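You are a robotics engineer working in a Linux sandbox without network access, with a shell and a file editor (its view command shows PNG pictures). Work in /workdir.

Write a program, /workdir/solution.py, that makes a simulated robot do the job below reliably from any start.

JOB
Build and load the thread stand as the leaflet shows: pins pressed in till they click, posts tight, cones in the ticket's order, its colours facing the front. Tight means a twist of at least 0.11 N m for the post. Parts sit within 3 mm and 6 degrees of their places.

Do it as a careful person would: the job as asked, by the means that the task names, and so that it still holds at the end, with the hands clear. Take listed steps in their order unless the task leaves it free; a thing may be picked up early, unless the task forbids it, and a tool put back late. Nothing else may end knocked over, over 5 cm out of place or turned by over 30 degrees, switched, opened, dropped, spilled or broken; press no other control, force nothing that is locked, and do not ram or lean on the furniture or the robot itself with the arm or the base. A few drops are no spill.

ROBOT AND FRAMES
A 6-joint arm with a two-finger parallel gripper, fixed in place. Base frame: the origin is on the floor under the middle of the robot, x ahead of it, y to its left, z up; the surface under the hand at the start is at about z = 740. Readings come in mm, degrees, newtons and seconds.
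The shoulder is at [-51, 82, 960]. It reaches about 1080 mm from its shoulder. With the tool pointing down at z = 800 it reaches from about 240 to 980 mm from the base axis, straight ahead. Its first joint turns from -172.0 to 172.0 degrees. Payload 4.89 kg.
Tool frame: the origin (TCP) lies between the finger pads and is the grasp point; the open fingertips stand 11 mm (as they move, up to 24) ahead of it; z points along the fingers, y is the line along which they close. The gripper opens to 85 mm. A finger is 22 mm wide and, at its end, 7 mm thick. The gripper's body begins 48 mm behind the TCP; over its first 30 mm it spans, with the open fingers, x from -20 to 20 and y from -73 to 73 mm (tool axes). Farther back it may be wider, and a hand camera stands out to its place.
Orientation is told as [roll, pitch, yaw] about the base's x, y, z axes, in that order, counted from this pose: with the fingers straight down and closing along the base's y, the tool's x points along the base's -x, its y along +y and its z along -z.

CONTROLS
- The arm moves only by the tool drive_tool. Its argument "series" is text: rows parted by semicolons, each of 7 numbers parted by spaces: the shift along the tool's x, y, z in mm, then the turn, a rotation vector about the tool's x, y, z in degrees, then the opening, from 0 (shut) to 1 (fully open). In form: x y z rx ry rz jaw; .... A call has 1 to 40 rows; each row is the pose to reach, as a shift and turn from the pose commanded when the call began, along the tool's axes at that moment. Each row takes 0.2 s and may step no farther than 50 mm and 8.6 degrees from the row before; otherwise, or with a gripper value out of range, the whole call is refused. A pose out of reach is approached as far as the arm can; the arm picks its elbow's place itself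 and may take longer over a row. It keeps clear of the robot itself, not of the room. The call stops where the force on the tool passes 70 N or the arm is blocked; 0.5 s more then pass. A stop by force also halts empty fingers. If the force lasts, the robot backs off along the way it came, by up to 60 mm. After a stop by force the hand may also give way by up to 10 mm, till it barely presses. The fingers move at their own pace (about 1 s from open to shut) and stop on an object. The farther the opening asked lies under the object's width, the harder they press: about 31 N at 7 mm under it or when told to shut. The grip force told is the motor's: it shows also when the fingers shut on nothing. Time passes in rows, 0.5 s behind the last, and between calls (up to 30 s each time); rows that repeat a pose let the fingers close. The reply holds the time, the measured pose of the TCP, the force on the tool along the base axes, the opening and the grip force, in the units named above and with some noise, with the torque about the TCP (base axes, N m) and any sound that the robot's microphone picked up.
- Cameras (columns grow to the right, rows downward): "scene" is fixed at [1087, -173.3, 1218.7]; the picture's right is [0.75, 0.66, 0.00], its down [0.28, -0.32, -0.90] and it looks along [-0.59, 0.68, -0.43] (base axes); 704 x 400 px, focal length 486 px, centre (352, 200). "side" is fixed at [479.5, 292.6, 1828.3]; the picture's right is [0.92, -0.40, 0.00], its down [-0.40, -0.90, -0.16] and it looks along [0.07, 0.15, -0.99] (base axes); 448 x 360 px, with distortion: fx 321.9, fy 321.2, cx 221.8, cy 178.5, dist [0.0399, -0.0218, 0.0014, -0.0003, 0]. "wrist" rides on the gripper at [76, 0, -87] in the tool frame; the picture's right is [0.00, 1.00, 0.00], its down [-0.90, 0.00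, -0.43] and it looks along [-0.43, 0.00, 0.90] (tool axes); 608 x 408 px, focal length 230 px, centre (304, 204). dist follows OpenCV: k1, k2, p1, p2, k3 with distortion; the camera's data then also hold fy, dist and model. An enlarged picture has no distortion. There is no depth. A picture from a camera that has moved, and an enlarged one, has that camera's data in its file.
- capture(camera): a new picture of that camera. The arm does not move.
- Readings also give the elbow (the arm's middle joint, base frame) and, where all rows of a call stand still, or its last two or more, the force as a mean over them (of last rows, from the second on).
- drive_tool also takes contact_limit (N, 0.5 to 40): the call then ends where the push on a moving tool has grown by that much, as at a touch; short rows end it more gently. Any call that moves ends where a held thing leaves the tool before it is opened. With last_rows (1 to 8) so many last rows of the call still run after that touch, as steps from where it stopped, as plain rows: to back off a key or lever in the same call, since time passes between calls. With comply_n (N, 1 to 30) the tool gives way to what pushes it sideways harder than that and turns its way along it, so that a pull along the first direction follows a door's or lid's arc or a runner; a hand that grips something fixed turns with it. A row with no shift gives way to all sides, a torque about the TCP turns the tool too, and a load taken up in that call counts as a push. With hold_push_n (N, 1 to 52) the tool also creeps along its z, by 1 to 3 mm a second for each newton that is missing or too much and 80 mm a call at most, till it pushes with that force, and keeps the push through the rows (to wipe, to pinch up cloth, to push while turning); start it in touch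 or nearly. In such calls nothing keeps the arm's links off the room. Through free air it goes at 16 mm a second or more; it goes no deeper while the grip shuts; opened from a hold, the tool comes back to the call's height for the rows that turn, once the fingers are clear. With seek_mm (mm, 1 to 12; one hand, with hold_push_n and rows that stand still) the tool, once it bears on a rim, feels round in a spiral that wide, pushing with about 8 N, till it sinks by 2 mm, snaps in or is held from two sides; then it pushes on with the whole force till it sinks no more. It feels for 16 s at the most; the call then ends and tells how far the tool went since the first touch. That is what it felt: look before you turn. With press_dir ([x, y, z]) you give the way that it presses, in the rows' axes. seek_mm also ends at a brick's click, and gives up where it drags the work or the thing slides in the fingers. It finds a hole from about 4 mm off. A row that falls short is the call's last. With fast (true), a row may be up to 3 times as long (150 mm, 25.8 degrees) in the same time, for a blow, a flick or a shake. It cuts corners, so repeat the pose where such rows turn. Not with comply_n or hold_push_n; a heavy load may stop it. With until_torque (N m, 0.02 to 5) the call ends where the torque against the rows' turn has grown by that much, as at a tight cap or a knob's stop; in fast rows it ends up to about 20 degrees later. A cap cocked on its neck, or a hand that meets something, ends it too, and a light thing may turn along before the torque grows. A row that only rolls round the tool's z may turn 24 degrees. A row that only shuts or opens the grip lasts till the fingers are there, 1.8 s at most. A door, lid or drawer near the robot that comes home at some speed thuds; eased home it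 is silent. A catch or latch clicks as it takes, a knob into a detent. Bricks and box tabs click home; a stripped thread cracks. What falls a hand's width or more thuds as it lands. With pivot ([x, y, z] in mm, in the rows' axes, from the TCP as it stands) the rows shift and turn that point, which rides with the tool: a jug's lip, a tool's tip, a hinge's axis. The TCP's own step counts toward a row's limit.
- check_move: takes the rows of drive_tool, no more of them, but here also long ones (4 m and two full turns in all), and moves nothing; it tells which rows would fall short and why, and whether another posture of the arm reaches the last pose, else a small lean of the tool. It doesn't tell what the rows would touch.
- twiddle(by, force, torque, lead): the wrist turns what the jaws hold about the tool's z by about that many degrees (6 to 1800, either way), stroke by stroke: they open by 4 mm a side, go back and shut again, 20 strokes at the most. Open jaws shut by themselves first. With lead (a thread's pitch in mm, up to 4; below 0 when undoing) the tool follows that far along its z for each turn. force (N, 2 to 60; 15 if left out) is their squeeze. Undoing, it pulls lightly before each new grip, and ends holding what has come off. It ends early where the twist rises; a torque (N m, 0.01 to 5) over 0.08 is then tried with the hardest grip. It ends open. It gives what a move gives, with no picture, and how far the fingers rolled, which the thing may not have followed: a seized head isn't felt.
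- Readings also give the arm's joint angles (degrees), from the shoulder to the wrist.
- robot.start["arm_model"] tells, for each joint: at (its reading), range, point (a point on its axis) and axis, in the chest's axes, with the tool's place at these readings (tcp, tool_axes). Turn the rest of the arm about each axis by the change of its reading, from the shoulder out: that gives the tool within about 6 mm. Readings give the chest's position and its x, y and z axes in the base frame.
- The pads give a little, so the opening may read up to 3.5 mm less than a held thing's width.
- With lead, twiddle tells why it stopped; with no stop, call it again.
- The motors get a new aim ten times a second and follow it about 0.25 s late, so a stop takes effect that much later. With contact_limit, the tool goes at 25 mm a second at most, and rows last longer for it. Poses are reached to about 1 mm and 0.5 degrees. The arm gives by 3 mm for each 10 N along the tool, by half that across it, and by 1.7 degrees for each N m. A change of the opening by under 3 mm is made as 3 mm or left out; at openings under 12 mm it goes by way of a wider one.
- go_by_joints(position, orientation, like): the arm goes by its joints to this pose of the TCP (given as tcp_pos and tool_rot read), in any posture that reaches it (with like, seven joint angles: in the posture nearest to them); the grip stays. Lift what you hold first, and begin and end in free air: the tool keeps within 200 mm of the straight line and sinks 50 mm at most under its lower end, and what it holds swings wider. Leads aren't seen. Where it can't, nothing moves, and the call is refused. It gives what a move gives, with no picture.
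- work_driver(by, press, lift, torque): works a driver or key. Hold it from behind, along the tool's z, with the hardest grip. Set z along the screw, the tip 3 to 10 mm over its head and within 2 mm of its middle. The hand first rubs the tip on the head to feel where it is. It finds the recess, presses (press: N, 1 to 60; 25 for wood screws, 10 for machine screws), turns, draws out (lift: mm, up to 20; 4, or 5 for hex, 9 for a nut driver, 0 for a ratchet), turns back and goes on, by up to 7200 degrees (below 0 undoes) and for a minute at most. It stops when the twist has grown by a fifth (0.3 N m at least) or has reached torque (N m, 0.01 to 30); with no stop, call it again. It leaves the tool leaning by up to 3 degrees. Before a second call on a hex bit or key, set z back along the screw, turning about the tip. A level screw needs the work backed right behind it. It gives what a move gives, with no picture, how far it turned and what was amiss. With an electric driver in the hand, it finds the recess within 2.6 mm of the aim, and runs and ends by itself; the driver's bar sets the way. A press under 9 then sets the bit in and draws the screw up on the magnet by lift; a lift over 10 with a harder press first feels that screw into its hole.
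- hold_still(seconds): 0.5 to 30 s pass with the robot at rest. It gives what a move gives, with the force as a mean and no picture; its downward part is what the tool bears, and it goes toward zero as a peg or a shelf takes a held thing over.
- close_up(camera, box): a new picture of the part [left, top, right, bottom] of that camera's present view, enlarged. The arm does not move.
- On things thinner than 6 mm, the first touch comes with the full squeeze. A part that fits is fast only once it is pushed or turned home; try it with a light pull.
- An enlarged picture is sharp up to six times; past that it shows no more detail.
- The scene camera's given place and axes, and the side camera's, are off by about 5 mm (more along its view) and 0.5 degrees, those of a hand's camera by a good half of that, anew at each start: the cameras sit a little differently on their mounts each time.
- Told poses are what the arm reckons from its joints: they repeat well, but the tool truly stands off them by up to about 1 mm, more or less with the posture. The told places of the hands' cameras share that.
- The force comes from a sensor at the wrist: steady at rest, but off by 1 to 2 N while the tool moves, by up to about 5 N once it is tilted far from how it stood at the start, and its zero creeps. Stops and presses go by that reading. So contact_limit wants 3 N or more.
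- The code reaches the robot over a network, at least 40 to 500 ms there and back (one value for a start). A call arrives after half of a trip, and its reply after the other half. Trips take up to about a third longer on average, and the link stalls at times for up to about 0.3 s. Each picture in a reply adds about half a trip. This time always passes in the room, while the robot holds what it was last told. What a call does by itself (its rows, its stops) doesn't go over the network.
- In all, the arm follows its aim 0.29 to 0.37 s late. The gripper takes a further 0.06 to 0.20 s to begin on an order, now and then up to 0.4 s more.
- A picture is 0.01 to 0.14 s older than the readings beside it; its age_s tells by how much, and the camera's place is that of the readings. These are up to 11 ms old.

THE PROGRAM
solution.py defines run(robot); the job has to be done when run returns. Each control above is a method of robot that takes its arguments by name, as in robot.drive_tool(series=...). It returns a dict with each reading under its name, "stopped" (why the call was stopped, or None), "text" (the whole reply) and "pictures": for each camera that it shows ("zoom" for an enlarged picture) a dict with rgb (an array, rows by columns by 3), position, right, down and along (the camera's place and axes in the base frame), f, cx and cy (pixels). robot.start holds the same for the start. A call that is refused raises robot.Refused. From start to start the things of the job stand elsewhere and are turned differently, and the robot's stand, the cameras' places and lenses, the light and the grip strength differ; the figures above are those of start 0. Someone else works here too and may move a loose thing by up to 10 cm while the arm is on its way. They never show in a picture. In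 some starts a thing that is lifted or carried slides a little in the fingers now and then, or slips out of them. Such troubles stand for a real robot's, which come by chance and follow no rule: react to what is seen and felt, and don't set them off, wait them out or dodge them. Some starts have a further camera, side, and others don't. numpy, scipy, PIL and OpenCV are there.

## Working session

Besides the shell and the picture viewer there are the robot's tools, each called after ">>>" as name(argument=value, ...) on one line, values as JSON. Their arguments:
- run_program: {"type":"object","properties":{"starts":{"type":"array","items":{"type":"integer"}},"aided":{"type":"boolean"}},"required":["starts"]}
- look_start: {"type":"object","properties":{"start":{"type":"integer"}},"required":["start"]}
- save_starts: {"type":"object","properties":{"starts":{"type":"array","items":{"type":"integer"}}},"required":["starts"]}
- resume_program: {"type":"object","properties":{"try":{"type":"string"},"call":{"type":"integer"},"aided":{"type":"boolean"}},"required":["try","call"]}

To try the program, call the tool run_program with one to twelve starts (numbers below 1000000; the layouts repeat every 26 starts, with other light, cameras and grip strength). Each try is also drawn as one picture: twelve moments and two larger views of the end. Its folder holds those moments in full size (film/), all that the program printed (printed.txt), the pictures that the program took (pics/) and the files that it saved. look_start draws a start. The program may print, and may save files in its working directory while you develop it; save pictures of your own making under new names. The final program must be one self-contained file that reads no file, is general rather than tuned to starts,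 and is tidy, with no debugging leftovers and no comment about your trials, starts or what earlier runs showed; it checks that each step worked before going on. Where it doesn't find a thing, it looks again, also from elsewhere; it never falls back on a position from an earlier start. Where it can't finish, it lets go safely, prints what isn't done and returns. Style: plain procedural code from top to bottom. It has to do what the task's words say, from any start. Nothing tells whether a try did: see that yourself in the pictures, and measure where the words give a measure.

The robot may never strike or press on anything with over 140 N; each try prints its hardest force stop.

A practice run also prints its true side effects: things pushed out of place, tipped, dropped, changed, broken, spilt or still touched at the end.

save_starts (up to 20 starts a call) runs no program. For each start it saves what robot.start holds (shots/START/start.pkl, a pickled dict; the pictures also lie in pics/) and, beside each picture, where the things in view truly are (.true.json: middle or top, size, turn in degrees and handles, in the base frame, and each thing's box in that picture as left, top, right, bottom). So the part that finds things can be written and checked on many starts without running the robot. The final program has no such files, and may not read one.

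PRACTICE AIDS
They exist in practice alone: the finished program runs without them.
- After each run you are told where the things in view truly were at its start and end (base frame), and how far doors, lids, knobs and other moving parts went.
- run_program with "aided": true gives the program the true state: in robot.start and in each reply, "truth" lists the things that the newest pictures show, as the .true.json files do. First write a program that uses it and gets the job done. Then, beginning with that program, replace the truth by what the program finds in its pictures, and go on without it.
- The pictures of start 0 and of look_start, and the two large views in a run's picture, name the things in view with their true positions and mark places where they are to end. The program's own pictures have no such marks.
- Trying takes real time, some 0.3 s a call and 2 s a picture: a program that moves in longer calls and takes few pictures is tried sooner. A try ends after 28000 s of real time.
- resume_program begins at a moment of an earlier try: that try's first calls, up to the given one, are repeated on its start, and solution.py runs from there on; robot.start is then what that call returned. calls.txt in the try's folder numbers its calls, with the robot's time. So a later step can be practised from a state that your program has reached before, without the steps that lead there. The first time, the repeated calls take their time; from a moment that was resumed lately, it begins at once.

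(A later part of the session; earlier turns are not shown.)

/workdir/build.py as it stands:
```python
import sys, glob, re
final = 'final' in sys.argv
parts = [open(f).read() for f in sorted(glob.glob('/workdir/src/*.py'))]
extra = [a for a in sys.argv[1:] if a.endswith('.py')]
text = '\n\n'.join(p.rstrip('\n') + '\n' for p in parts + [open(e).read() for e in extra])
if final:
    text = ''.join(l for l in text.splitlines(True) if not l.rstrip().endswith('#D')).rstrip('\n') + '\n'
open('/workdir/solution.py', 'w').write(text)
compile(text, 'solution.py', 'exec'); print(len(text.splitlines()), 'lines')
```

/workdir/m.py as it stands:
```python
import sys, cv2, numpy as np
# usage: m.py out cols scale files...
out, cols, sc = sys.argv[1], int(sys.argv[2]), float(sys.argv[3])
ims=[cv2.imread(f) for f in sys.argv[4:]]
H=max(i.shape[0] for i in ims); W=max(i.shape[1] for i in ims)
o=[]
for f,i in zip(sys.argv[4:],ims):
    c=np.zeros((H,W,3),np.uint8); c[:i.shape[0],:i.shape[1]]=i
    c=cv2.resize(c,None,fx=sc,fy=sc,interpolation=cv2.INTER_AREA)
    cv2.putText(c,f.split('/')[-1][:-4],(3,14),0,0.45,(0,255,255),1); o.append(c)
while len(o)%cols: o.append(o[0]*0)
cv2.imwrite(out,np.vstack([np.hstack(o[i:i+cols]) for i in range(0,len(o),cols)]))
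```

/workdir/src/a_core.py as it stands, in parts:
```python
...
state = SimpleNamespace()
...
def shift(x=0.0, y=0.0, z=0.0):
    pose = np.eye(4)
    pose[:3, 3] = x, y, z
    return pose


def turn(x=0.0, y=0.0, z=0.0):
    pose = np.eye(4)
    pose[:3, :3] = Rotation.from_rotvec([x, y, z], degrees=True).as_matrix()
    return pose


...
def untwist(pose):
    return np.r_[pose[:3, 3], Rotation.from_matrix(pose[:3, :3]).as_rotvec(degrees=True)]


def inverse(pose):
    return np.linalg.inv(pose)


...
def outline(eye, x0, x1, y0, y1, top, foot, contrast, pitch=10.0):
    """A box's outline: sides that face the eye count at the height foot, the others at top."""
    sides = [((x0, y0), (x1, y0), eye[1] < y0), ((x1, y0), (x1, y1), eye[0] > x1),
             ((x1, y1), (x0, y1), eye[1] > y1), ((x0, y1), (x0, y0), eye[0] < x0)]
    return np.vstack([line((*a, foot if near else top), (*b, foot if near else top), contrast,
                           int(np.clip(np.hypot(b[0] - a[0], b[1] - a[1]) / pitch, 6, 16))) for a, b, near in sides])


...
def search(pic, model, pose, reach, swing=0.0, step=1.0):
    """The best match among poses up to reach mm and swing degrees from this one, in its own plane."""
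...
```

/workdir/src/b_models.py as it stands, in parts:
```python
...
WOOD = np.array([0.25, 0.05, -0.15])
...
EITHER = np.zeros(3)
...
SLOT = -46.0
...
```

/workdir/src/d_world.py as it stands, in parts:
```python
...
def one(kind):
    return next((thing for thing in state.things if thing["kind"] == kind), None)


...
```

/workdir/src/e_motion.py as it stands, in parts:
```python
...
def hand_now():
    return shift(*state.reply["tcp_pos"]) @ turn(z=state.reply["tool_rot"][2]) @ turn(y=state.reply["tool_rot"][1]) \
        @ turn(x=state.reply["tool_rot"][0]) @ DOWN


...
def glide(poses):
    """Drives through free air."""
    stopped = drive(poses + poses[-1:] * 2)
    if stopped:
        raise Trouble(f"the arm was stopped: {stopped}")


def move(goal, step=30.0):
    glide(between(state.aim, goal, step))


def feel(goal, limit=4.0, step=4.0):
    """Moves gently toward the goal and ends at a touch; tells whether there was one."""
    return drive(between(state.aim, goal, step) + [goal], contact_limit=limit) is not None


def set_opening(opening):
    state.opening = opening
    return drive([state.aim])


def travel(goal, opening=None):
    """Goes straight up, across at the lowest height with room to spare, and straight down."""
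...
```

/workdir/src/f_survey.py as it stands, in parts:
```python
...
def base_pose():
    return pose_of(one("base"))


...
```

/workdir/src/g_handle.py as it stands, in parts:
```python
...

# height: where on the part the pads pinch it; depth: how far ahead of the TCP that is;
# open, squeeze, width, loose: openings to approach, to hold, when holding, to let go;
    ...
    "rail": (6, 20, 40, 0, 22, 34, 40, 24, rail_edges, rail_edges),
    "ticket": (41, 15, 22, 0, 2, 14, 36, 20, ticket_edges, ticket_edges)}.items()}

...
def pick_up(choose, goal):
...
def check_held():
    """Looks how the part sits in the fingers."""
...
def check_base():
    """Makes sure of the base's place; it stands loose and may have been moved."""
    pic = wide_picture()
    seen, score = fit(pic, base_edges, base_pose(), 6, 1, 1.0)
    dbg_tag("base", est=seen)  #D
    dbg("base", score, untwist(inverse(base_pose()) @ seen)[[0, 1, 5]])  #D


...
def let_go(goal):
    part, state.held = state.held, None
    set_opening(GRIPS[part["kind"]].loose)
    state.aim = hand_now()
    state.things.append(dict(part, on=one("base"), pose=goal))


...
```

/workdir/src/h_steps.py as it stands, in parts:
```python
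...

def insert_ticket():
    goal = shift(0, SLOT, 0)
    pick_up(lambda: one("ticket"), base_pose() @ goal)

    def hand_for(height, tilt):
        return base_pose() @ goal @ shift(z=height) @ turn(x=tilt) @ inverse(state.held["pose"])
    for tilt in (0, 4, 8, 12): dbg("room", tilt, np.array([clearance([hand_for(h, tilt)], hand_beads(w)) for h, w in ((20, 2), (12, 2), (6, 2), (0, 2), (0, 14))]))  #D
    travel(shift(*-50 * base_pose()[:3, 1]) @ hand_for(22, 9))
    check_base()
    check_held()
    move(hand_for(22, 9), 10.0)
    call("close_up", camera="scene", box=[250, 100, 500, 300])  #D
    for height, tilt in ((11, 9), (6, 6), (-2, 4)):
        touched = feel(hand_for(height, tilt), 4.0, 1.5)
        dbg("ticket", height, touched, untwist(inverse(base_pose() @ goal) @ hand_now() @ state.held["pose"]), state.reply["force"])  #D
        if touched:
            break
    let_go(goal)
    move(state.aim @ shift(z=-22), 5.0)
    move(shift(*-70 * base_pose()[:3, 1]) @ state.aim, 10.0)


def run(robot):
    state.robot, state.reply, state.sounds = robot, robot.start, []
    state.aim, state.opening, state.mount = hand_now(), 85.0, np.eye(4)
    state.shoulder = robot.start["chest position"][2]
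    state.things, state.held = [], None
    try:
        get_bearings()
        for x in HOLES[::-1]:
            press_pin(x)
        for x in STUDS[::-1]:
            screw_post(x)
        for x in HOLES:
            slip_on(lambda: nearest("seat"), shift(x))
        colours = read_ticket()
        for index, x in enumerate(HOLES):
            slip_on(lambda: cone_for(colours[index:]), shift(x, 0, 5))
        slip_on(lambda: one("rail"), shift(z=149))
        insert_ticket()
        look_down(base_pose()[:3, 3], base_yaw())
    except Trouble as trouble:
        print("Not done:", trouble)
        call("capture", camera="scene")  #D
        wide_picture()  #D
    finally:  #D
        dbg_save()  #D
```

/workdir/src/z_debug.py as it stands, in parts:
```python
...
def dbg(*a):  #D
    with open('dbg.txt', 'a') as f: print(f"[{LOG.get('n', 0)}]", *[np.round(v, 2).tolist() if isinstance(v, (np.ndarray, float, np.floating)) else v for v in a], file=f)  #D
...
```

```bash
cd /workdir && python3 - <<'EOF'
s=open('/workdir/src/h_steps.py').read()
a=s.index('def insert_ticket'); b=s.index('def run(')
s=s[:a]+'''def insert_ticket():
    """The hand leans forward, so that it keeps clear of the rail, and rights the ticket as it sinks in."""
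    goal = shift(0, SLOT, 0)
    pick_up(lambda: one("ticket"), base_pose() @ goal)
    held = state.held["pose"]

    def hand_for(height, tilt):
        return base_pose() @ goal @ shift(z=height) @ turn(x=tilt) @ inverse(held)

    travel(shift(*-40 * base_pose()[:3, 1]) @ hand_for(24, 18))
    check_base()
    move(hand_for(24, 18), 10.0)
    check_held()
    for height, tilt in ((13, 15), (9, 12), (6, 8), (-2, 3.5)):
        touched = feel(hand_for(height, tilt), 4.0, 1.5)
        dbg("ticket", height, touched, untwist(inverse(base_pose() @ goal) @ hand_now() @ held), state.reply["force"])  #D
        if touched:
            break
    let_go(goal)
    move(hand_for(0, 7))
    set_opening(28)
    glide([hand_for(*step) for step in ((1, 10), (2, 12), (7, 15), (15, 18), (22, 20), (30, 20))])
    move(shift(*-70 * base_pose()[:3, 1]) @ state.aim, 10.0)


'''+s[b:]
open('/workdir/src/h_steps.py','w').write(s)
s=open('/workdir/src/g_handle.py').read()
s=s.replace('''    "ticket": (41, 15, 22, 0, 2, 14, 36, 20, ticket_edges, ticket_edges)}.items()}''','''    "ticket": (35, 15, 22, 0, 2, 14, 40, 20, racked_ticket_edges, ticket_edges)}.items()}''')
s=s.replace('''# height: where on''','''def racked_ticket_edges(eye):
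    """The ticket's stand, which holds it to within a millimetre."""
    return np.vstack([outline(eye, -40, 40, -20, 20, 0, 0, WOOD, 5), outline(eye, -35.6, 35.6, -7, 7, 14, 14, EITHER, 8)])


# height: where on''')
open('/workdir/src/g_handle.py','w').write(s)
EOF
python3 build.py
```

```text
1178 lines
```

>>> run_program(starts=[2,3,4,5,6,7,8,9,10,11,12,13], aided=true)

```text
start 2: the program ran to its end; ended at 102 s after 53 calls; force stops 0; side effects: none; picture: runs/015_start2/film.png
truly, at the start (base frame, mm): cone seat middle [380.0, 414.0, 751.0], turned 171.0 degrees; embroidery cone middle [707.0, 145.0, 783.0], turned 139.0 degrees; cone seat middle [433.0, 347.0, 751.0], turned 77.0 degrees; embroidery cone middle [682.0, 292.0, 783.0], turned 122.0 degrees; cone seat middle [204.0, 672.0, 751.0], turned 169.0 degrees; embroidery cone middle [598.0, 214.0, 783.0], turned -73.0 degrees; cone seat middle [303.0, 578.0, 751.0], turned -134.0 degrees; embroidery cone middle [777.0, 198.0, 783.0], turned -78.0 degrees; guide rail middle [582.0, 530.0, 746.0], turned -47.0 degrees; colour ticket middle [524.0, 267.0, 772.0], turned -56.0 degrees; spool pin middle [307.0, 826.0, 788.0], turned -59.0 degrees; spool pin middle [333.0, 784.0, 788.0], turned -59.0 degrees; spool pin middle [358.0, 741.0, 788.0], turned -59.0 degrees; spool pin middle [384.0, 698.0, 788.0], turned -59.0 degrees; post middle [366.0, 844.0, 826.0], turned -59.0 degrees; post middle [428.0, 741.0, 826.0], turned -59.0 degrees
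truly, at the end (base frame, mm): cone seat middle [380.0, 414.0, 751.0], turned 171.0 degrees; embroidery cone middle [707.0, 145.0, 783.0], turned 139.0 degrees; cone seat middle [433.0, 347.0, 751.0], turned 77.0 degrees; embroidery cone middle [682.0, 292.0, 783.0], turned 122.0 degrees; cone seat middle [204.0, 672.0, 751.0], turned 169.0 degrees; embroidery cone middle [598.0, 214.0, 783.0], turned -73.0 degrees; cone seat middle [303.0, 578.0, 751.0], turned -134.0 degrees; embroidery cone middle [777.0, 198.0, 783.0], turned -78.0 degrees; guide rail middle [582.0, 530.0, 746.0], turned -47.0 degrees; colour ticket middle [524.0, 267.0, 772.0], turned -56.0 degrees; spool pin middle [307.0, 827.0, 788.0], turned -59.0 degrees; spool pin middle [333.0, 784.0, 788.0], turned -59.0 degrees; spool pin middle [358.0, 741.0, 788.0], turned -59.0 degrees; spool pin middle [569.0, 408.0, 766.0], turned 41.0 degrees; post middle [366.0, 844.0, 826.0], turned -59.0 degrees; post middle [428.0, 741.0, 826.0], turned -59.0 degrees
Not done: the arm was stopped: stopped in row 14: the held thing left the tool; the commanded pose is now the measured one

start 3: the program ran to its end; ended at 175 s after 92 calls; force stops 0; side effects: none; picture: runs/015_start3/film.png
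truly, at the start (base frame, mm): cone seat middle [355.0, 552.0, 751.0], turned 26.0 degrees; embroidery cone middle [765.0, 105.0, 783.0], turned -65.0 degrees; cone seat middle [251.0, 551.0, 751.0], turned 164.0 degrees; embroidery cone middle [826.0, 338.0, 783.0], turned -24.0 degrees; cone seat middle [485.0, 377.0, 751.0], turned 148.0 degrees; embroidery cone middle [739.0, 207.0, 783.0], turned -32.0 degrees; cone seat middle [369.0, 454.0, 751.0], turned 155.0 degrees; embroidery cone middle [845.0, 250.0, 783.0], turned -30.0 degrees; guide rail middle [658.0, 507.0, 746.0], turned -49.0 degrees; colour ticket middle [564.0, 259.0, 772.0], turned -83.0 degrees; spool pin middle [288.0, 725.0, 788.0], turned -37.0 degrees; spool pin middle [328.0, 695.0, 788.0], turned -37.0 degrees; spool pin middle [367.0, 665.0, 788.0], turned -37.0 degrees; spool pin middle [407.0, 634.0, 788.0], turned -37.0 degrees; post middle [336.0, 764.0, 826.0], turned -37.0 degrees; post middle [432.0, 691.0, 826.0], turned -37.0 degrees
truly, at the end (base frame, mm): cone seat middle [355.0, 552.0, 751.0], turned 26.0 degrees; embroidery cone middle [765.0, 105.0, 783.0], turned -65.0 degrees; cone seat middle [251.0, 551.0, 751.0], turned 164.0 degrees; embroidery cone middle [826.0, 338.0, 783.0], turned -24.0 degrees; cone seat middle [485.0, 377.0, 751.0], turned 148.0 degrees; embroidery cone middle [739.0, 207.0, 783.0], turned -32.0 degrees; cone seat middle [369.0, 454.0, 751.0], turned 155.0 degrees; embroidery cone middle [845.0, 250.0, 783.0], turned -30.0 degrees; guide rail middle [658.0, 507.0, 746.0], turned -49.0 degrees; colour ticket middle [564.0, 259.0, 772.0], turned -83.0 degrees; spool pin middle [288.0, 725.0, 788.0], turned -37.0 degrees; spool pin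 middle [602.0, 455.0, 766.0], turned 59.0 degrees; spool pin middle [616.0, 431.0, 783.0], turned 23.0 degrees; spool pin middle [660.0, 387.0, 783.0], turned -7.0 degrees; post middle [336.0, 764.0, 826.0], turned -37.0 degrees; post middle [432.0, 691.0, 826.0], turned -37.0 degrees
Not done: the arm was stopped: stopped in row 13: the held thing left the tool; the commanded pose is now the measured one

start 4: the program ran to its end; ended at 183 s after 93 calls; force stops 0; side effects: none; picture: runs/015_start4/film.png
truly, at the start (base frame, mm): cone seat middle [308.0, 589.0, 751.0], turned 105.0 degrees; embroidery cone middle [782.0, 149.0, 783.0], turned 56.0 degrees; cone seat middle [442.0, 907.0, 751.0], turned 57.0 degrees; embroidery cone middle [876.0, 393.0, 783.0], turned -26.0 degrees; cone seat middle [324.0, 847.0, 751.0], turned 72.0 degrees; embroidery cone middle [687.0, 217.0, 783.0], turned 25.0 degrees; cone seat middle [425.0, 496.0, 751.0], turned -112.0 degrees; embroidery cone middle [939.0, 342.0, 783.0], turned -72.0 degrees; guide rail middle [718.0, 578.0, 746.0], turned -38.0 degrees; colour ticket middle [514.0, 354.0, 772.0], turned -53.0 degrees; spool pin middle [362.0, 748.0, 788.0], turned -47.0 degrees; spool pin middle [396.0, 712.0, 788.0], turned -47.0 degrees; spool pin middle [430.0, 675.0, 788.0], turned -47.0 degrees; spool pin middle [464.0, 638.0, 788.0], turned -47.0 degrees; post middle [417.0, 778.0, 826.0], turned -47.0 degrees; post middle [498.0, 690.0, 826.0], turned -47.0 degrees
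truly, at the end (base frame, mm): cone seat middle [308.0, 589.0, 751.0], turned 105.0 degrees; embroidery cone middle [782.0, 149.0, 783.0], turned 56.0 degrees; cone seat middle [442.0, 907.0, 751.0], turned 57.0 degrees; embroidery cone middle [876.0, 393.0, 783.0], turned -26.0 degrees; cone seat middle [324.0, 847.0, 751.0], turned 72.0 degrees; embroidery cone middle [687.0, 217.0, 783.0], turned 25.0 degrees; cone seat middle [425.0, 496.0, 751.0], turned -112.0 degrees; embroidery cone middle [939.0, 342.0, 783.0], turned -72.0 degrees; guide rail middle [718.0, 578.0, 746.0], turned -38.0 degrees; colour ticket middle [514.0, 354.0, 772.0], turned -53.0 degrees; spool pin middle [362.0, 748.0, 788.0], turned -47.0 degrees; spool pin middle [631.0, 584.0, 754.0], turned 59.0 degrees; spool pin middle [651.0, 466.0, 783.0], turned -78.0 degrees; spool pin middle [695.0, 422.0, 783.0], turned -17.0 degrees; post middle [417.0, 778.0, 826.0], turned -47.0 degrees; post middle [498.0, 690.0, 826.0], turned -47.0 degrees
Not done: the arm was stopped: stopped in row 9: the held thing left the tool; the commanded pose is now the measured one

start 5: the program ran to its end; ended at 910 s after 363 calls; force stops 0; side effects: none; picture: runs/015_start5/film.png
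truly, at the start (base frame, mm): cone seat middle [181.0, 588.0, 751.0], turned 87.0 degrees; embroidery cone middle [616.0, 102.0, 783.0], turned -63.0 degrees; cone seat middle [446.0, 791.0, 751.0], turned -121.0 degrees; embroidery cone middle [790.0, 233.0, 783.0], turned 155.0 degrees; cone seat middle [543.0, 623.0, 751.0], turned -151.0 degrees; embroidery cone middle [722.0, 187.0, 783.0], turned -33.0 degrees; cone seat middle [237.0, 481.0, 751.0], turned -58.0 degrees; embroidery cone middle [895.0, 202.0, 783.0], turned -66.0 degrees; guide rail middle [735.0, 439.0, 746.0], turned 137.0 degrees; colour ticket middle [576.0, 198.0, 772.0], turned -45.0 degrees; spool pin middle [306.0, 695.0, 788.0], turned -45.0 degrees; spool pin middle [341.0, 659.0, 788.0], turned -45.0 degrees; spool pin middle [376.0, 624.0, 788.0], turned -45.0 degrees; spool pin middle [412.0, 588.0, 788.0], turned -45.0 degrees; post middle [359.0, 726.0, 826.0], turned -45.0 degrees; post middle [443.0, 641.0, 826.0], turned -45.0 degrees
truly, at the end (base frame, mm): cone seat middle [571.0, 404.0, 771.0], turned 87.0 degrees; embroidery cone middle [528.0, 448.0, 808.0], turned -123.0 degrees; cone seat middle [659.0, 316.0, 771.0], turned -152.0 degrees; embroidery cone middle [572.0, 404.0, 808.0], turned 110.0 degrees; cone seat middle [616.0, 360.0, 771.0], turned -151.0 degrees; embroidery cone middle [617.0, 360.0, 808.0], turned 12.0 degrees; cone seat middle [528.0, 448.0, 771.0], turned -88.0 degrees; embroidery cone middle [661.0, 316.0, 808.0], turned -5.0 degrees; guide rail middle [594.0, 382.0, 916.0], turned -45.0 degrees; colour ticket middle [559.0, 348.0, 784.0], turned -45.0 degrees; spool pin middle [528.0, 447.0, 783.0], turned -75.0 degrees; spool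 pin middle [572.0, 404.0, 783.0], turned -15.0 degrees; spool pin middle [616.0, 360.0, 783.0], turned -75.0 degrees; spool pin middle [659.0, 316.0, 783.0], turned -15.0 degrees; post middle [489.0, 486.0, 843.0], turned -42.0 degrees; post middle [699.0, 277.0, 843.0], turned -41.0 degrees

start 6: the program ran to its end; ended at 992 s after 364 calls; force stops 0; side effects: none; picture: runs/015_start6/film.png
truly, at the start (base frame, mm): cone seat middle [225.0, 572.0, 751.0], turned 79.0 degrees; embroidery cone middle [731.0, -22.0, 783.0], turned -51.0 degrees; cone seat middle [481.0, 312.0, 751.0], turned -177.0 degrees; embroidery cone middle [828.0, 205.0, 783.0], turned 21.0 degrees; cone seat middle [287.0, 488.0, 751.0], turned 78.0 degrees; embroidery cone middle [712.0, 96.0, 783.0], turned 106.0 degrees; cone seat middle [386.0, 417.0, 751.0], turned -162.0 degrees; embroidery cone middle [916.0, 155.0, 783.0], turned -83.0 degrees; guide rail middle [750.0, 388.0, 746.0], turned -41.0 degrees; colour ticket middle [563.0, 250.0, 772.0], turned -48.0 degrees; spool pin middle [367.0, 648.0, 788.0], turned -57.0 degrees; spool pin middle [394.0, 606.0, 788.0], turned -57.0 degrees; spool pin middle [421.0, 564.0, 788.0], turned -57.0 degrees; spool pin middle [449.0, 522.0, 788.0], turned -57.0 degrees; post middle [425.0, 668.0, 826.0], turned -57.0 degrees; post middle [491.0, 567.0, 826.0], turned -57.0 degrees
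truly, at the end (base frame, mm): cone seat middle [696.0, 281.0, 771.0], turned 49.0 degrees; embroidery cone middle [565.0, 412.0, 808.0], turned -112.0 degrees; cone seat middle [564.0, 412.0, 771.0], turned 154.0 degrees; embroidery cone middle [609.0, 368.0, 808.0], turned -24.0 degrees; cone seat middle [652.0, 324.0, 771.0], turned 77.0 degrees; embroidery cone middle [652.0, 324.0, 808.0], turned 61.0 degrees; cone seat middle [608.0, 368.0, 771.0], turned -162.0 degrees; embroidery cone middle [696.0, 281.0, 808.0], turned -23.0 degrees; guide rail middle [629.0, 346.0, 916.0], turned -45.0 degrees; colour ticket middle [595.0, 313.0, 784.0], turned -45.0 degrees; spool pin middle [564.0, 412.0, 783.0], turned -87.0 degrees; spool pin middle [607.0, 368.0, 783.0], turned -118.0 degrees; spool pin middle [651.0, 325.0, 783.0], turned -72.0 degrees; spool pin middle [695.0, 281.0, 783.0], turned -11.0 degrees; post middle [525.0, 451.0, 843.0], turned -54.0 degrees; post middle [734.0, 242.0, 843.0], turned -54.0 degrees

start 7: the program ran to its end; ended at 270 s after 118 calls; force stops 0; side effects: none; picture: runs/015_start7/film.png
truly, at the start (base frame, mm): cone seat middle [200.0, 440.0, 751.0], turned 50.0 degrees; embroidery cone middle [825.0, -58.0, 783.0], turned -50.0 degrees; cone seat middle [518.0, 198.0, 751.0], turned -143.0 degrees; embroidery cone middle [851.0, 177.0, 783.0], turned 22.0 degrees; cone seat middle [375.0, 303.0, 751.0], turned 13.0 degrees; embroidery cone middle [669.0, 37.0, 783.0], turned 51.0 degrees; cone seat middle [450.0, 250.0, 751.0], turned 27.0 degrees; embroidery cone middle [769.0, 40.0, 783.0], turned -21.0 degrees; guide rail middle [695.0, 327.0, 746.0], turned -47.0 degrees; colour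 ticket middle [574.0, 95.0, 772.0], turned -51.0 degrees; spool pin middle [388.0, 598.0, 788.0], turned -72.0 degrees; spool pin middle [404.0, 550.0, 788.0], turned -72.0 degrees; spool pin middle [419.0, 502.0, 788.0], turned -72.0 degrees; spool pin middle [434.0, 455.0, 788.0], turned -72.0 degrees; post middle [450.0, 602.0, 826.0], turned -72.0 degrees; post middle [487.0, 487.0, 826.0], turned -72.0 degrees
truly, at the end (base frame, mm): cone seat middle [200.0, 440.0, 751.0], turned 50.0 degrees; embroidery cone middle [825.0, -58.0, 783.0], turned -50.0 degrees; cone seat middle [518.0, 198.0, 751.0], turned -143.0 degrees; embroidery cone middle [851.0, 177.0, 783.0], turned 22.0 degrees; cone seat middle [375.0, 303.0, 751.0], turned 13.0 degrees; embroidery cone middle [669.0, 37.0, 783.0], turned 51.0 degrees; cone seat middle [450.0, 250.0, 751.0], turned 27.0 degrees; embroidery cone middle [769.0, 40.0, 783.0], turned -21.0 degrees; guide rail middle [695.0, 327.0, 746.0], turned -47.0 degrees; colour ticket middle [574.0, 95.0, 772.0], turned -51.0 degrees; spool pin middle [561.0, 342.0, 766.0], turned -148.0 degrees; spool pin middle [608.0, 298.0, 783.0], turned -118.0 degrees; spool pin middle [651.0, 254.0, 783.0], turned -72.0 degrees; spool pin middle [695.0, 210.0, 783.0], turned -101.0 degrees; post middle [450.0, 602.0, 826.0], turned -72.0 degrees; post middle [487.0, 487.0, 826.0], turned -72.0 degrees
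Not done: the arm was stopped: stopped in row 12: the held thing left the tool; the commanded pose is now the measured one

start 8: the program ran to its end; ended at 775 s after 274 calls; force stops 1, the hardest at 70 N; side effects: none; picture: runs/015_start8/film.png
truly, at the start (base frame, mm): cone seat middle [413.0, 601.0, 751.0], turned -37.0 degrees; embroidery cone middle [683.0, 197.0, 783.0], turned -31.0 degrees; cone seat middle [429.0, 449.0, 751.0], turned -17.0 degrees; embroidery cone middle [835.0, 345.0, 783.0], turned -47.0 degrees; cone seat middle [283.0, 732.0, 751.0], turned -80.0 degrees; embroidery cone middle [766.0, 286.0, 783.0], turned -34.0 degrees; cone seat middle [296.0, 574.0, 751.0], turned -48.0 degrees; embroidery cone middle [903.0, 234.0, 783.0], turned -158.0 degrees; guide rail middle [774.0, 527.0, 746.0], turned 132.0 degrees; colour ticket middle [601.0, 294.0, 772.0], turned -46.0 degrees; spool pin middle [399.0, 831.0, 788.0], turned -73.0 degrees; spool pin middle [414.0, 783.0, 788.0], turned -73.0 degrees; spool pin middle [429.0, 736.0, 788.0], turned -73.0 degrees; spool pin middle [444.0, 688.0, 788.0], turned -73.0 degrees; post middle [461.0, 835.0, 826.0], turned -73.0 degrees; post middle [497.0, 720.0, 826.0], turned -73.0 degrees
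truly, at the end (base frame, mm): cone seat middle [651.0, 466.0, 771.0], turned -37.0 degrees; embroidery cone middle [764.0, 146.0, 783.0], turned -32.0 degrees; cone seat middle [564.0, 554.0, 771.0], turned -47.0 degrees; embroidery cone middle [835.0, 345.0, 783.0], turned -47.0 degrees; cone seat middle [695.0, 423.0, 771.0], turned -50.0 degrees; embroidery cone middle [766.0, 286.0, 783.0], turned -34.0 degrees; cone seat middle [607.0, 510.0, 771.0], turned -48.0 degrees; embroidery cone middle [903.0, 234.0, 783.0], turned -158.0 degrees; guide rail middle [774.0, 527.0, 746.0], turned 132.0 degrees; colour ticket middle [601.0, 294.0, 772.0], turned -46.0 degrees; spool pin middle [563.0, 554.0, 783.0], turned -72.0 degrees; spool pin middle [607.0, 510.0, 783.0], turned -118.0 degrees; spool pin middle [651.0, 466.0, 783.0], turned -72.0 degrees; spool pin middle [695.0, 423.0, 783.0], turned -102.0 degrees; post middle [524.0, 592.0, 843.0], turned -68.0 degrees; post middle [734.0, 384.0, 843.0], turned -67.0 degrees
Not done: the cone is not where it was seen

start 9: the program ran to its end; ended at 152 s after 77 calls; force stops 0; side effects: wk stand pin3 is still touched; picture: runs/015_start9/film.png
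truly, at the start (base frame, mm): cone seat middle [213.0, 622.0, 751.0], turned -162.0 degrees; embroidery cone middle [690.0, 48.0, 783.0], turned -35.0 degrees; cone seat middle [512.0, 694.0, 751.0], turned 55.0 degrees; embroidery cone middle [895.0, 247.0, 783.0], turned -16.0 degrees; cone seat middle [466.0, 337.0, 751.0], turned 91.0 degrees; embroidery cone middle [586.0, 103.0, 783.0], turned -55.0 degrees; cone seat middle [471.0, 232.0, 751.0], turned 144.0 degrees; embroidery cone middle [833.0, 117.0, 783.0], turned -33.0 degrees; guide rail middle [762.0, 422.0, 746.0], turned -51.0 degrees; colour ticket middle [575.0, 234.0, 772.0], turned -23.0 degrees; spool pin middle [349.0, 585.0, 788.0], turned -33.0 degrees; spool pin middle [391.0, 558.0, 788.0], turned -33.0 degrees; spool pin middle [433.0, 531.0, 788.0], turned -33.0 degrees; spool pin middle [475.0, 504.0, 788.0], turned -33.0 degrees; post middle [394.0, 628.0, 826.0], turned -33.0 degrees; post middle [495.0, 563.0, 826.0], turned -33.0 degrees
truly, at the end (base frame, mm): cone seat middle [213.0, 622.0, 751.0], turned -162.0 degrees; embroidery cone middle [690.0, 48.0, 783.0], turned -35.0 degrees; cone seat middle [512.0, 694.0, 751.0], turned 55.0 degrees; embroidery cone middle [895.0, 247.0, 783.0], turned -16.0 degrees; cone seat middle [466.0, 337.0, 751.0], turned 91.0 degrees; embroidery cone middle [586.0, 103.0, 783.0], turned -55.0 degrees; cone seat middle [471.0, 232.0, 751.0], turned 144.0 degrees; embroidery cone middle [833.0, 117.0, 783.0], turned -33.0 degrees; guide rail middle [762.0, 422.0, 746.0], turned -51.0 degrees; colour ticket middle [575.0, 234.0, 772.0], turned -23.0 degrees; spool pin middle [349.0, 585.0, 788.0], turned -33.0 degrees; spool pin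 middle [695.0, 281.0, 783.0], turned -18.0 degrees; spool pin middle [652.0, 325.0, 792.0], turned 29.0 degrees; spool pin middle [475.0, 504.0, 788.0], turned -33.0 degrees; post middle [394.0, 628.0, 826.0], turned -33.0 degrees; post middle [495.0, 563.0, 826.0], turned -33.0 degrees
Not done: the pin missed its hole

start 10: the program ran to its end; ended at 806 s after 311 calls; force stops 0; side effects: none; picture: runs/015_start10/film.png
truly, at the start (base frame, mm): cone seat middle [196.0, 476.0, 751.0], turned 130.0 degrees; embroidery cone middle [613.0, 29.0, 783.0], turned -56.0 degrees; cone seat middle [278.0, 377.0, 751.0], turned 149.0 degrees; embroidery cone middle [795.0, 175.0, 783.0], turned -47.0 degrees; cone seat middle [271.0, 678.0, 751.0], turned -123.0 degrees; embroidery cone middle [684.0, 86.0, 783.0], turned -91.0 degrees; cone seat middle [443.0, 174.0, 751.0], turned -61.0 degrees; embroidery cone middle [790.0, 33.0, 783.0], turned -38.0 degrees; guide rail middle [756.0, 323.0, 746.0], turned 135.0 degrees; colour ticket middle [565.0, 203.0, 772.0], turned -44.0 degrees; spool pin middle [389.0, 632.0, 788.0], turned -45.0 degrees; spool pin middle [425.0, 596.0, 788.0], turned -45.0 degrees; spool pin middle [460.0, 561.0, 788.0], turned -45.0 degrees; spool pin middle [496.0, 526.0, 788.0], turned -45.0 degrees; post middle [442.0, 664.0, 826.0], turned -45.0 degrees; post middle [527.0, 579.0, 826.0], turned -45.0 degrees
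truly, at the end (base frame, mm): cone seat middle [616.0, 289.0, 771.0], turned 125.0 degrees; embroidery cone middle [528.0, 376.0, 808.0], turned -117.0 degrees; cone seat middle [572.0, 333.0, 771.0], turned 149.0 degrees; embroidery cone middle [572.0, 332.0, 808.0], turned -2.0 degrees; cone seat middle [660.0, 245.0, 771.0], turned -153.0 degrees; embroidery cone middle [617.0, 289.0, 808.0], turned -47.0 degrees; cone seat middle [528.0, 376.0, 771.0], turned -30.0 degrees; embroidery cone middle [755.0, 90.0, 783.0], turned -11.0 degrees; guide rail middle [756.0, 323.0, 746.0], turned 135.0 degrees; colour ticket middle [565.0, 203.0, 772.0], turned -44.0 degrees; spool pin middle [528.0, 376.0, 783.0], turned -59.0 degrees; spool pin middle [572.0, 332.0, 783.0], turned -15.0 degrees; spool pin middle [616.0, 289.0, 783.0], turned -75.0 degrees; spool pin middle [660.0, 245.0, 783.0], turned -15.0 degrees; post middle [489.0, 415.0, 843.0], turned -39.0 degrees; post middle [699.0, 206.0, 843.0], turned -40.0 degrees
Not done: the arm was stopped: stopped in row 5: the held thing left the tool; the commanded pose is now the measured one

start 11: the program ran to its end; ended at 207 s after 96 calls; force stops 0; side effects: wk stand pin2 is still touched; picture: runs/015_start11/film.png
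truly, at the start (base frame, mm): cone seat middle [276.0, 591.0, 751.0], turned -17.0 degrees; embroidery cone middle [707.0, 111.0, 783.0], turned -151.0 degrees; cone seat middle [159.0, 762.0, 751.0], turned -122.0 degrees; embroidery cone middle [859.0, 374.0, 783.0], turned -52.0 degrees; cone seat middle [360.0, 484.0, 751.0], turned 167.0 degrees; embroidery cone middle [690.0, 237.0, 783.0], turned -31.0 degrees; cone seat middle [200.0, 661.0, 751.0], turned 5.0 degrees; embroidery cone middle [939.0, 310.0, 783.0], turned 38.0 degrees; guide rail middle [663.0, 497.0, 746.0], turned -48.0 degrees; colour ticket middle [600.0, 287.0, 772.0], turned -35.0 degrees; spool pin middle [334.0, 779.0, 788.0], turned -32.0 degrees; spool pin middle [376.0, 752.0, 788.0], turned -32.0 degrees; spool pin middle [418.0, 725.0, 788.0], turned -32.0 degrees; spool pin middle [461.0, 698.0, 788.0], turned -32.0 degrees; post middle [379.0, 821.0, 826.0], turned -32.0 degrees; post middle [480.0, 757.0, 826.0], turned -32.0 degrees
truly, at the end (base frame, mm): cone seat middle [276.0, 591.0, 751.0], turned -17.0 degrees; embroidery cone middle [707.0, 111.0, 783.0], turned -151.0 degrees; cone seat middle [159.0, 762.0, 751.0], turned -122.0 degrees; embroidery cone middle [859.0, 374.0, 783.0], turned -52.0 degrees; cone seat middle [360.0, 484.0, 751.0], turned 167.0 degrees; embroidery cone middle [690.0, 237.0, 783.0], turned -31.0 degrees; cone seat middle [200.0, 661.0, 751.0], turned 5.0 degrees; embroidery cone middle [939.0, 310.0, 783.0], turned 38.0 degrees; guide rail middle [663.0, 497.0, 746.0], turned -48.0 degrees; colour ticket middle [600.0, 287.0, 772.0], turned -35.0 degrees; spool pin middle [334.0, 778.0, 788.0], turned -32.0 degrees; spool pin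 middle [573.0, 474.0, 792.0], turned -28.0 degrees; spool pin middle [616.0, 431.0, 783.0], turned -78.0 degrees; spool pin middle [660.0, 387.0, 783.0], turned -18.0 degrees; post middle [379.0, 821.0, 826.0], turned -32.0 degrees; post middle [480.0, 757.0, 826.0], turned -32.0 degrees
Not done: the pin missed its hole

start 12: the program ran to its end; ended at 875 s after 373 calls; force stops 0; side effects: none; picture: runs/015_start12/film.png
truly, at the start (base frame, mm): cone seat middle [447.0, 331.0, 751.0], turned -13.0 degrees; embroidery cone middle [639.0, 123.0, 783.0], turned -78.0 degrees; cone seat middle [218.0, 561.0, 751.0], turned -125.0 degrees; embroidery cone middle [849.0, 346.0, 783.0], turned -26.0 degrees; cone seat middle [320.0, 400.0, 751.0], turned 141.0 degrees; embroidery cone middle [704.0, 184.0, 783.0], turned -32.0 degrees; cone seat middle [278.0, 495.0, 751.0], turned 1.0 degrees; embroidery cone middle [768.0, 261.0, 783.0], turned -27.0 degrees; guide rail middle [688.0, 493.0, 746.0], turned 130.0 degrees; colour ticket middle [514.0, 256.0, 772.0], turned -24.0 degrees; spool pin middle [289.0, 688.0, 788.0], turned -61.0 degrees; spool pin middle [313.0, 644.0, 788.0], turned -61.0 degrees; spool pin middle [337.0, 600.0, 788.0], turned -61.0 degrees; spool pin middle [361.0, 556.0, 788.0], turned -61.0 degrees; post middle [349.0, 703.0, 826.0], turned -61.0 degrees; post middle [406.0, 598.0, 826.0], turned -61.0 degrees
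truly, at the end (base frame, mm): cone seat middle [536.0, 439.0, 771.0], turned -13.0 degrees; embroidery cone middle [492.0, 483.0, 808.0], turned -137.0 degrees; cone seat middle [624.0, 352.0, 771.0], turned -155.0 degrees; embroidery cone middle [536.0, 439.0, 808.0], turned 19.0 degrees; cone seat middle [493.0, 483.0, 771.0], turned 175.0 degrees; embroidery cone middle [580.0, 396.0, 808.0], turned -77.0 degrees; cone seat middle [580.0, 396.0, 771.0], turned 1.0 degrees; embroidery cone middle [624.0, 351.0, 808.0], turned 32.0 degrees; guide rail middle [558.0, 418.0, 916.0], turned -45.0 degrees; colour ticket middle [525.0, 383.0, 784.0], turned -45.0 degrees; spool pin middle [492.0, 483.0, 783.0], turned -76.0 degrees; spool pin middle [536.0, 439.0, 783.0], turned -41.0 degrees; spool pin middle [580.0, 395.0, 783.0], turned -76.0 degrees; spool pin middle [624.0, 352.0, 783.0], turned -16.0 degrees; post middle [453.0, 522.0, 843.0], turned -57.0 degrees; post middle [663.0, 313.0, 843.0], turned -56.0 degrees

start 13: the program ran to its end; ended at 756 s after 298 calls; force stops 0; side effects: wk stand cone3 is still touched; picture: runs/015_start13/film.png
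truly, at the start (base frame, mm): cone seat middle [396.0, 493.0, 751.0], turned -40.0 degrees; embroidery cone middle [677.0, 217.0, 783.0], turned -11.0 degrees; cone seat middle [177.0, 687.0, 751.0], turned 10.0 degrees; embroidery cone middle [864.0, 410.0, 783.0], turned -128.0 degrees; cone seat middle [346.0, 607.0, 751.0], turned 61.0 degrees; embroidery cone middle [734.0, 340.0, 783.0], turned -101.0 degrees; cone seat middle [619.0, 314.0, 751.0], turned 70.0 degrees; embroidery cone middle [780.0, 189.0, 783.0], turned -85.0 degrees; guide rail middle [709.0, 624.0, 746.0], turned -47.0 degrees; colour ticket middle [533.0, 378.0, 772.0], turned -41.0 degrees; spool pin middle [288.0, 775.0, 788.0], turned -20.0 degrees; spool pin middle [335.0, 757.0, 788.0], turned -20.0 degrees; spool pin middle [382.0, 740.0, 788.0], turned -20.0 degrees; spool pin middle [428.0, 722.0, 788.0], turned -20.0 degrees; post middle [323.0, 826.0, 826.0], turned -20.0 degrees; post middle [435.0, 784.0, 826.0], turned -20.0 degrees
truly, at the end (base frame, mm): cone seat middle [529.0, 589.0, 771.0], turned -10.0 degrees; embroidery cone middle [529.0, 589.0, 808.0], turned -71.0 degrees; cone seat middle [660.0, 457.0, 771.0], turned 40.0 degrees; embroidery cone middle [572.0, 546.0, 808.0], turned -173.0 degrees; cone seat middle [616.0, 501.0, 771.0], turned 61.0 degrees; embroidery cone middle [617.0, 501.0, 808.0], turned -55.0 degrees; cone seat middle [572.0, 545.0, 771.0], turned 70.0 degrees; embroidery cone middle [780.0, 189.0, 783.0], turned -85.0 degrees; guide rail middle [709.0, 624.0, 746.0], turned -47.0 degrees; colour ticket middle [533.0, 378.0, 772.0], turned -41.0 degrees; spool pin middle [572.0, 545.0, 783.0], turned 25.0 degrees; spool pin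 middle [660.0, 457.0, 783.0], turned -21.0 degrees; spool pin middle [616.0, 501.0, 783.0], turned 25.0 degrees; spool pin middle [529.0, 589.0, 783.0], turned -5.0 degrees; post middle [699.0, 418.0, 843.0], turned -17.0 degrees; post middle [490.0, 628.0, 843.0], turned -20.0 degrees
Not done: it did not go home
```

```bash
cd /workdir; for s in 2 3 4 7 10 9 11 13; do echo "== $s"; tail -n 7 runs/015_start$s/dbg.txt | grep -v "\] base\|grasp\|locate" | cut -c1-170; done; echo == 8; sed -n '/grasp cone/,$p' runs/015_start8/dbg.txt | grep -v costs| cut -c1-170; echo; grep -h "held" runs/015_start*/dbg.txt | python3 -c "
import sys,re
for l in sys.stdin:
    m=re.search(r'err\[(.*)\] tilt (.*)/(.*)',l)
    if m:
        e=eval(m[1])
        if max(map(abs,e))>1.8 or abs(float(m[2])-float(m[3]))>1.2: print(l[:150].rstrip())"
python3 m.py /tmp/a.png 4 0.72 $(for s in 2 3 4 7 10 9 11 13; do ls runs/015_start$s/pics/*.png | tail -1; done) $(for s in 9 11 13; do ls runs/015_start$s/pics/*zoom.png | tail -1; done)
```

```text
== 2
[47] width 12.0 36.8 [-0.1, -0.1, 0.2]
[49] held pin 0.45 [-2.99, 2.53, -0.14, -0.02, -0.0, -2.72] err[0.5, 0.4, 0.2] tilt 0.0/0
[49] place pin 12.0 0.13
[51]     drive_tool stopped in row 14..pose is now the measured one [] [587.7, 387.9, 872.0] [-0.2, 0.2, 0.5] 0.0
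== 3
[76] pushed 0.0 [-3.4, 0.2, 26.7] ['heard: snap']
[87] width 11.9 35.3 [0.3, 1.1, 0.5]
[89] held pin 0.63 [-1.83, 0.23, 0.57, -0.09, 0.0, -2.35] err[-0.6, 0.4, 0.3] tilt 0.0/0
[89] place pin 12.0 -0.06
[90]     drive_tool stopped in row 13..pose is now the measured one [] [572.0, 473.0, 857.3] [0.3, 0.7, -0.1] 0.0
== 4
[76] pushed -0.7 [-3.8, -3.1, 25.7] ['heard: snap']
[87] width 12.0 35.6 [0.3, 0.3, -0.8]
[89] held pin 0.45 [-1.94, -0.14, 0.04, -0.22, 0.0, -2.72] err[-0.4, -0.1, 0.5] tilt 0.1/0
[89] place pin 12.0 0.18
[91]     drive_tool stopped in row 9:..pose is now the measured one [] [577.5, 538.0, 887.2] [1.0, 0.7, -0.3] 0.0
== 7
[101] pushed -0.4 [-6.0, -1.9, 23.8] ['heard: snap']
[112] width 12.1 39.6 [-0.2, 0.0, 0.4]
[114] held pin 0.29 [-2.15, 0.1, -0.21, -0.23, 0.0, -2.72] err[-0.9, -0.4, -0.4] tilt 0.0/0
[114] place pin 12.0 -0.05
[116]     drive_tool stopped in row 12..pose is now the measured one ['heard: thud'] [562.9, 341.8, 993.5] [-0.3, 0.0, 0.3] 0.0
== 10
[299] costs [0.3400000035762787]
[305] width 38.5 43.9 [0.0, 0.3, 0.5]
[307] held cone 0.74 [-2.97, 2.69, 0.48, -0.66, -0.0, 0.39] err[-0.5, -0.3, 0.3] tilt 0.0/0
[307] place cone 11.0 59.89
[309]     drive_tool stopped in row 5:..pose is now the measured one ['heard: thud'] [723.2, 140.9, 1034.3] [-0.2, 0.1, -0.1] 25.2
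== 9
[67] width 11.8 35.7 [-0.2, 0.2, 0.3]
[69] held pin 0.86 [-1.85, 1.53, -0.74, -0.03, -0.0, -1.9] err[1.2, -0.3, 0.1] tilt 0.4/1
[69] place pin 12.0 -0.05
[74] held pin 0.59 [0.72, 2.7, -0.01, 0.02, 0.0, 2.15] err[0.2, 1.1, 2.0] tilt 0.1/0
[75]     drive_tool stopped in row 8:..as far along as the tool got [] [651.9, 325.5, 817.1] [0.3, -0.4, 1.7] 11.8
[75] touch 11.1 [-0.73, 0.2]
== 11
[86] width 12.1 34.2 [0.1, -0.5, 0.5]
[88] held pin 0.46 [-4.24, 4.48, 0.17, 0.01, -0.0, -2.5] err[0.5, 0.6, 0.3] tilt 0.5/0
[88] place pin 12.0 -0.03
[93] held pin 0.5 [0.2, 1.6, 0.28, 0.16, -0.0, 1.29] err[0.4, 0.6, 0.8] tilt 0.0/0
[94]     drive_tool stopped in row 9:..as far along as the tool got [] [573.2, 474.4, 816.1] [-0.3, -0.5, 2.0] 11.5
[94] touch 10.0 [-0.16, 0.07]
== 13
[288] width 37.9 31.1 [0.5, 1.3, -0.4]
[290] held cone 0.2 [-4.31, 4.8, -0.0, -0.21, 0.0, -0.59] err[-0.0, -0.8, 20.4] tilt 0.0/1
[290] place cone 11.25 44.75
[295] held cone 0.29 [-4.59, 3.55, 0.07, 0.16, 0.0, -1.73] err[-0.2, -0.2, 21.3] tilt 0.2/1
[296]     drive_tool stopped in row 16..as far along as the tool got [] [616.9, 500.8, 857.8] [0.7, 0.3, -0.3] 34.9
[296] touch 21.1 [0.34, -0.09] [0.7, 0.3, -0.3]
== 8
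[251] grasp cone [19.0, 44.92, 0.0, 54.5, 11.0]
[254] locate cone 0.03 [-2.69, 4.12] err[-84.4, 55.1, -0.5] tilt 0.0/0
[254] retry the cone is not where it was seen
[257] grasp cone [19.0, 44.92, 0.0, 30.14, 11.0]
[260] locate cone 0.02 [2.72, -5.05] err[-79.0, 45.9, -0.5] tilt 0.0/0
[260] retry the cone is not where it was seen
[263] grasp cone [19.0, 44.92, 0.0, 30.02, 11.0]
[266] locate cone 0.02 [-1.97, -0.69] err[-83.7, 50.3, -0.5] tilt 0.0/0
[266] retry the cone is not where it was seen
[269] grasp cone [19.0, 44.92, 0.0, 30.15, 11.0]
[272] locate cone 0.02 [2.69, -4.19] err[-79.0, 46.8, -0.5] tilt 0.0/0
[272] retry the cone is not where it was seen

[255] held cone 0.66 [3.88, -4.26, 0.66, 0.2, 0.0, 3.73] err[0.0, -0.2, 2.1] tilt 0.1/0
[131] held post 0.94 [-0.28, 3.86, -0.03, 0.09, 0.0, -0.47] err[-0.3, -0.6, 7.2] tilt 0.0/0
[136] held post 0.84 [-0.49, 7.43, -0.33, -0.02, 0.0, -0.24] err[-0.3, -0.7, 9.8] tilt 0.1/0
[290] held cone 0.2 [-4.31, 4.8, -0.0, -0.21, 0.0, -0.59] err[-0.0, -0.8, 20.4] tilt 0.0/1
[295] held cone 0.29 [-4.59, 3.55, 0.07, 0.16, 0.0, -1.73] err[-0.2, -0.2, 21.3] tilt 0.2/1
[74] held pin 0.59 [0.72, 2.7, -0.01, 0.02, 0.0, 2.15] err[0.2, 1.1, 2.0] tilt 0.1/0
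```

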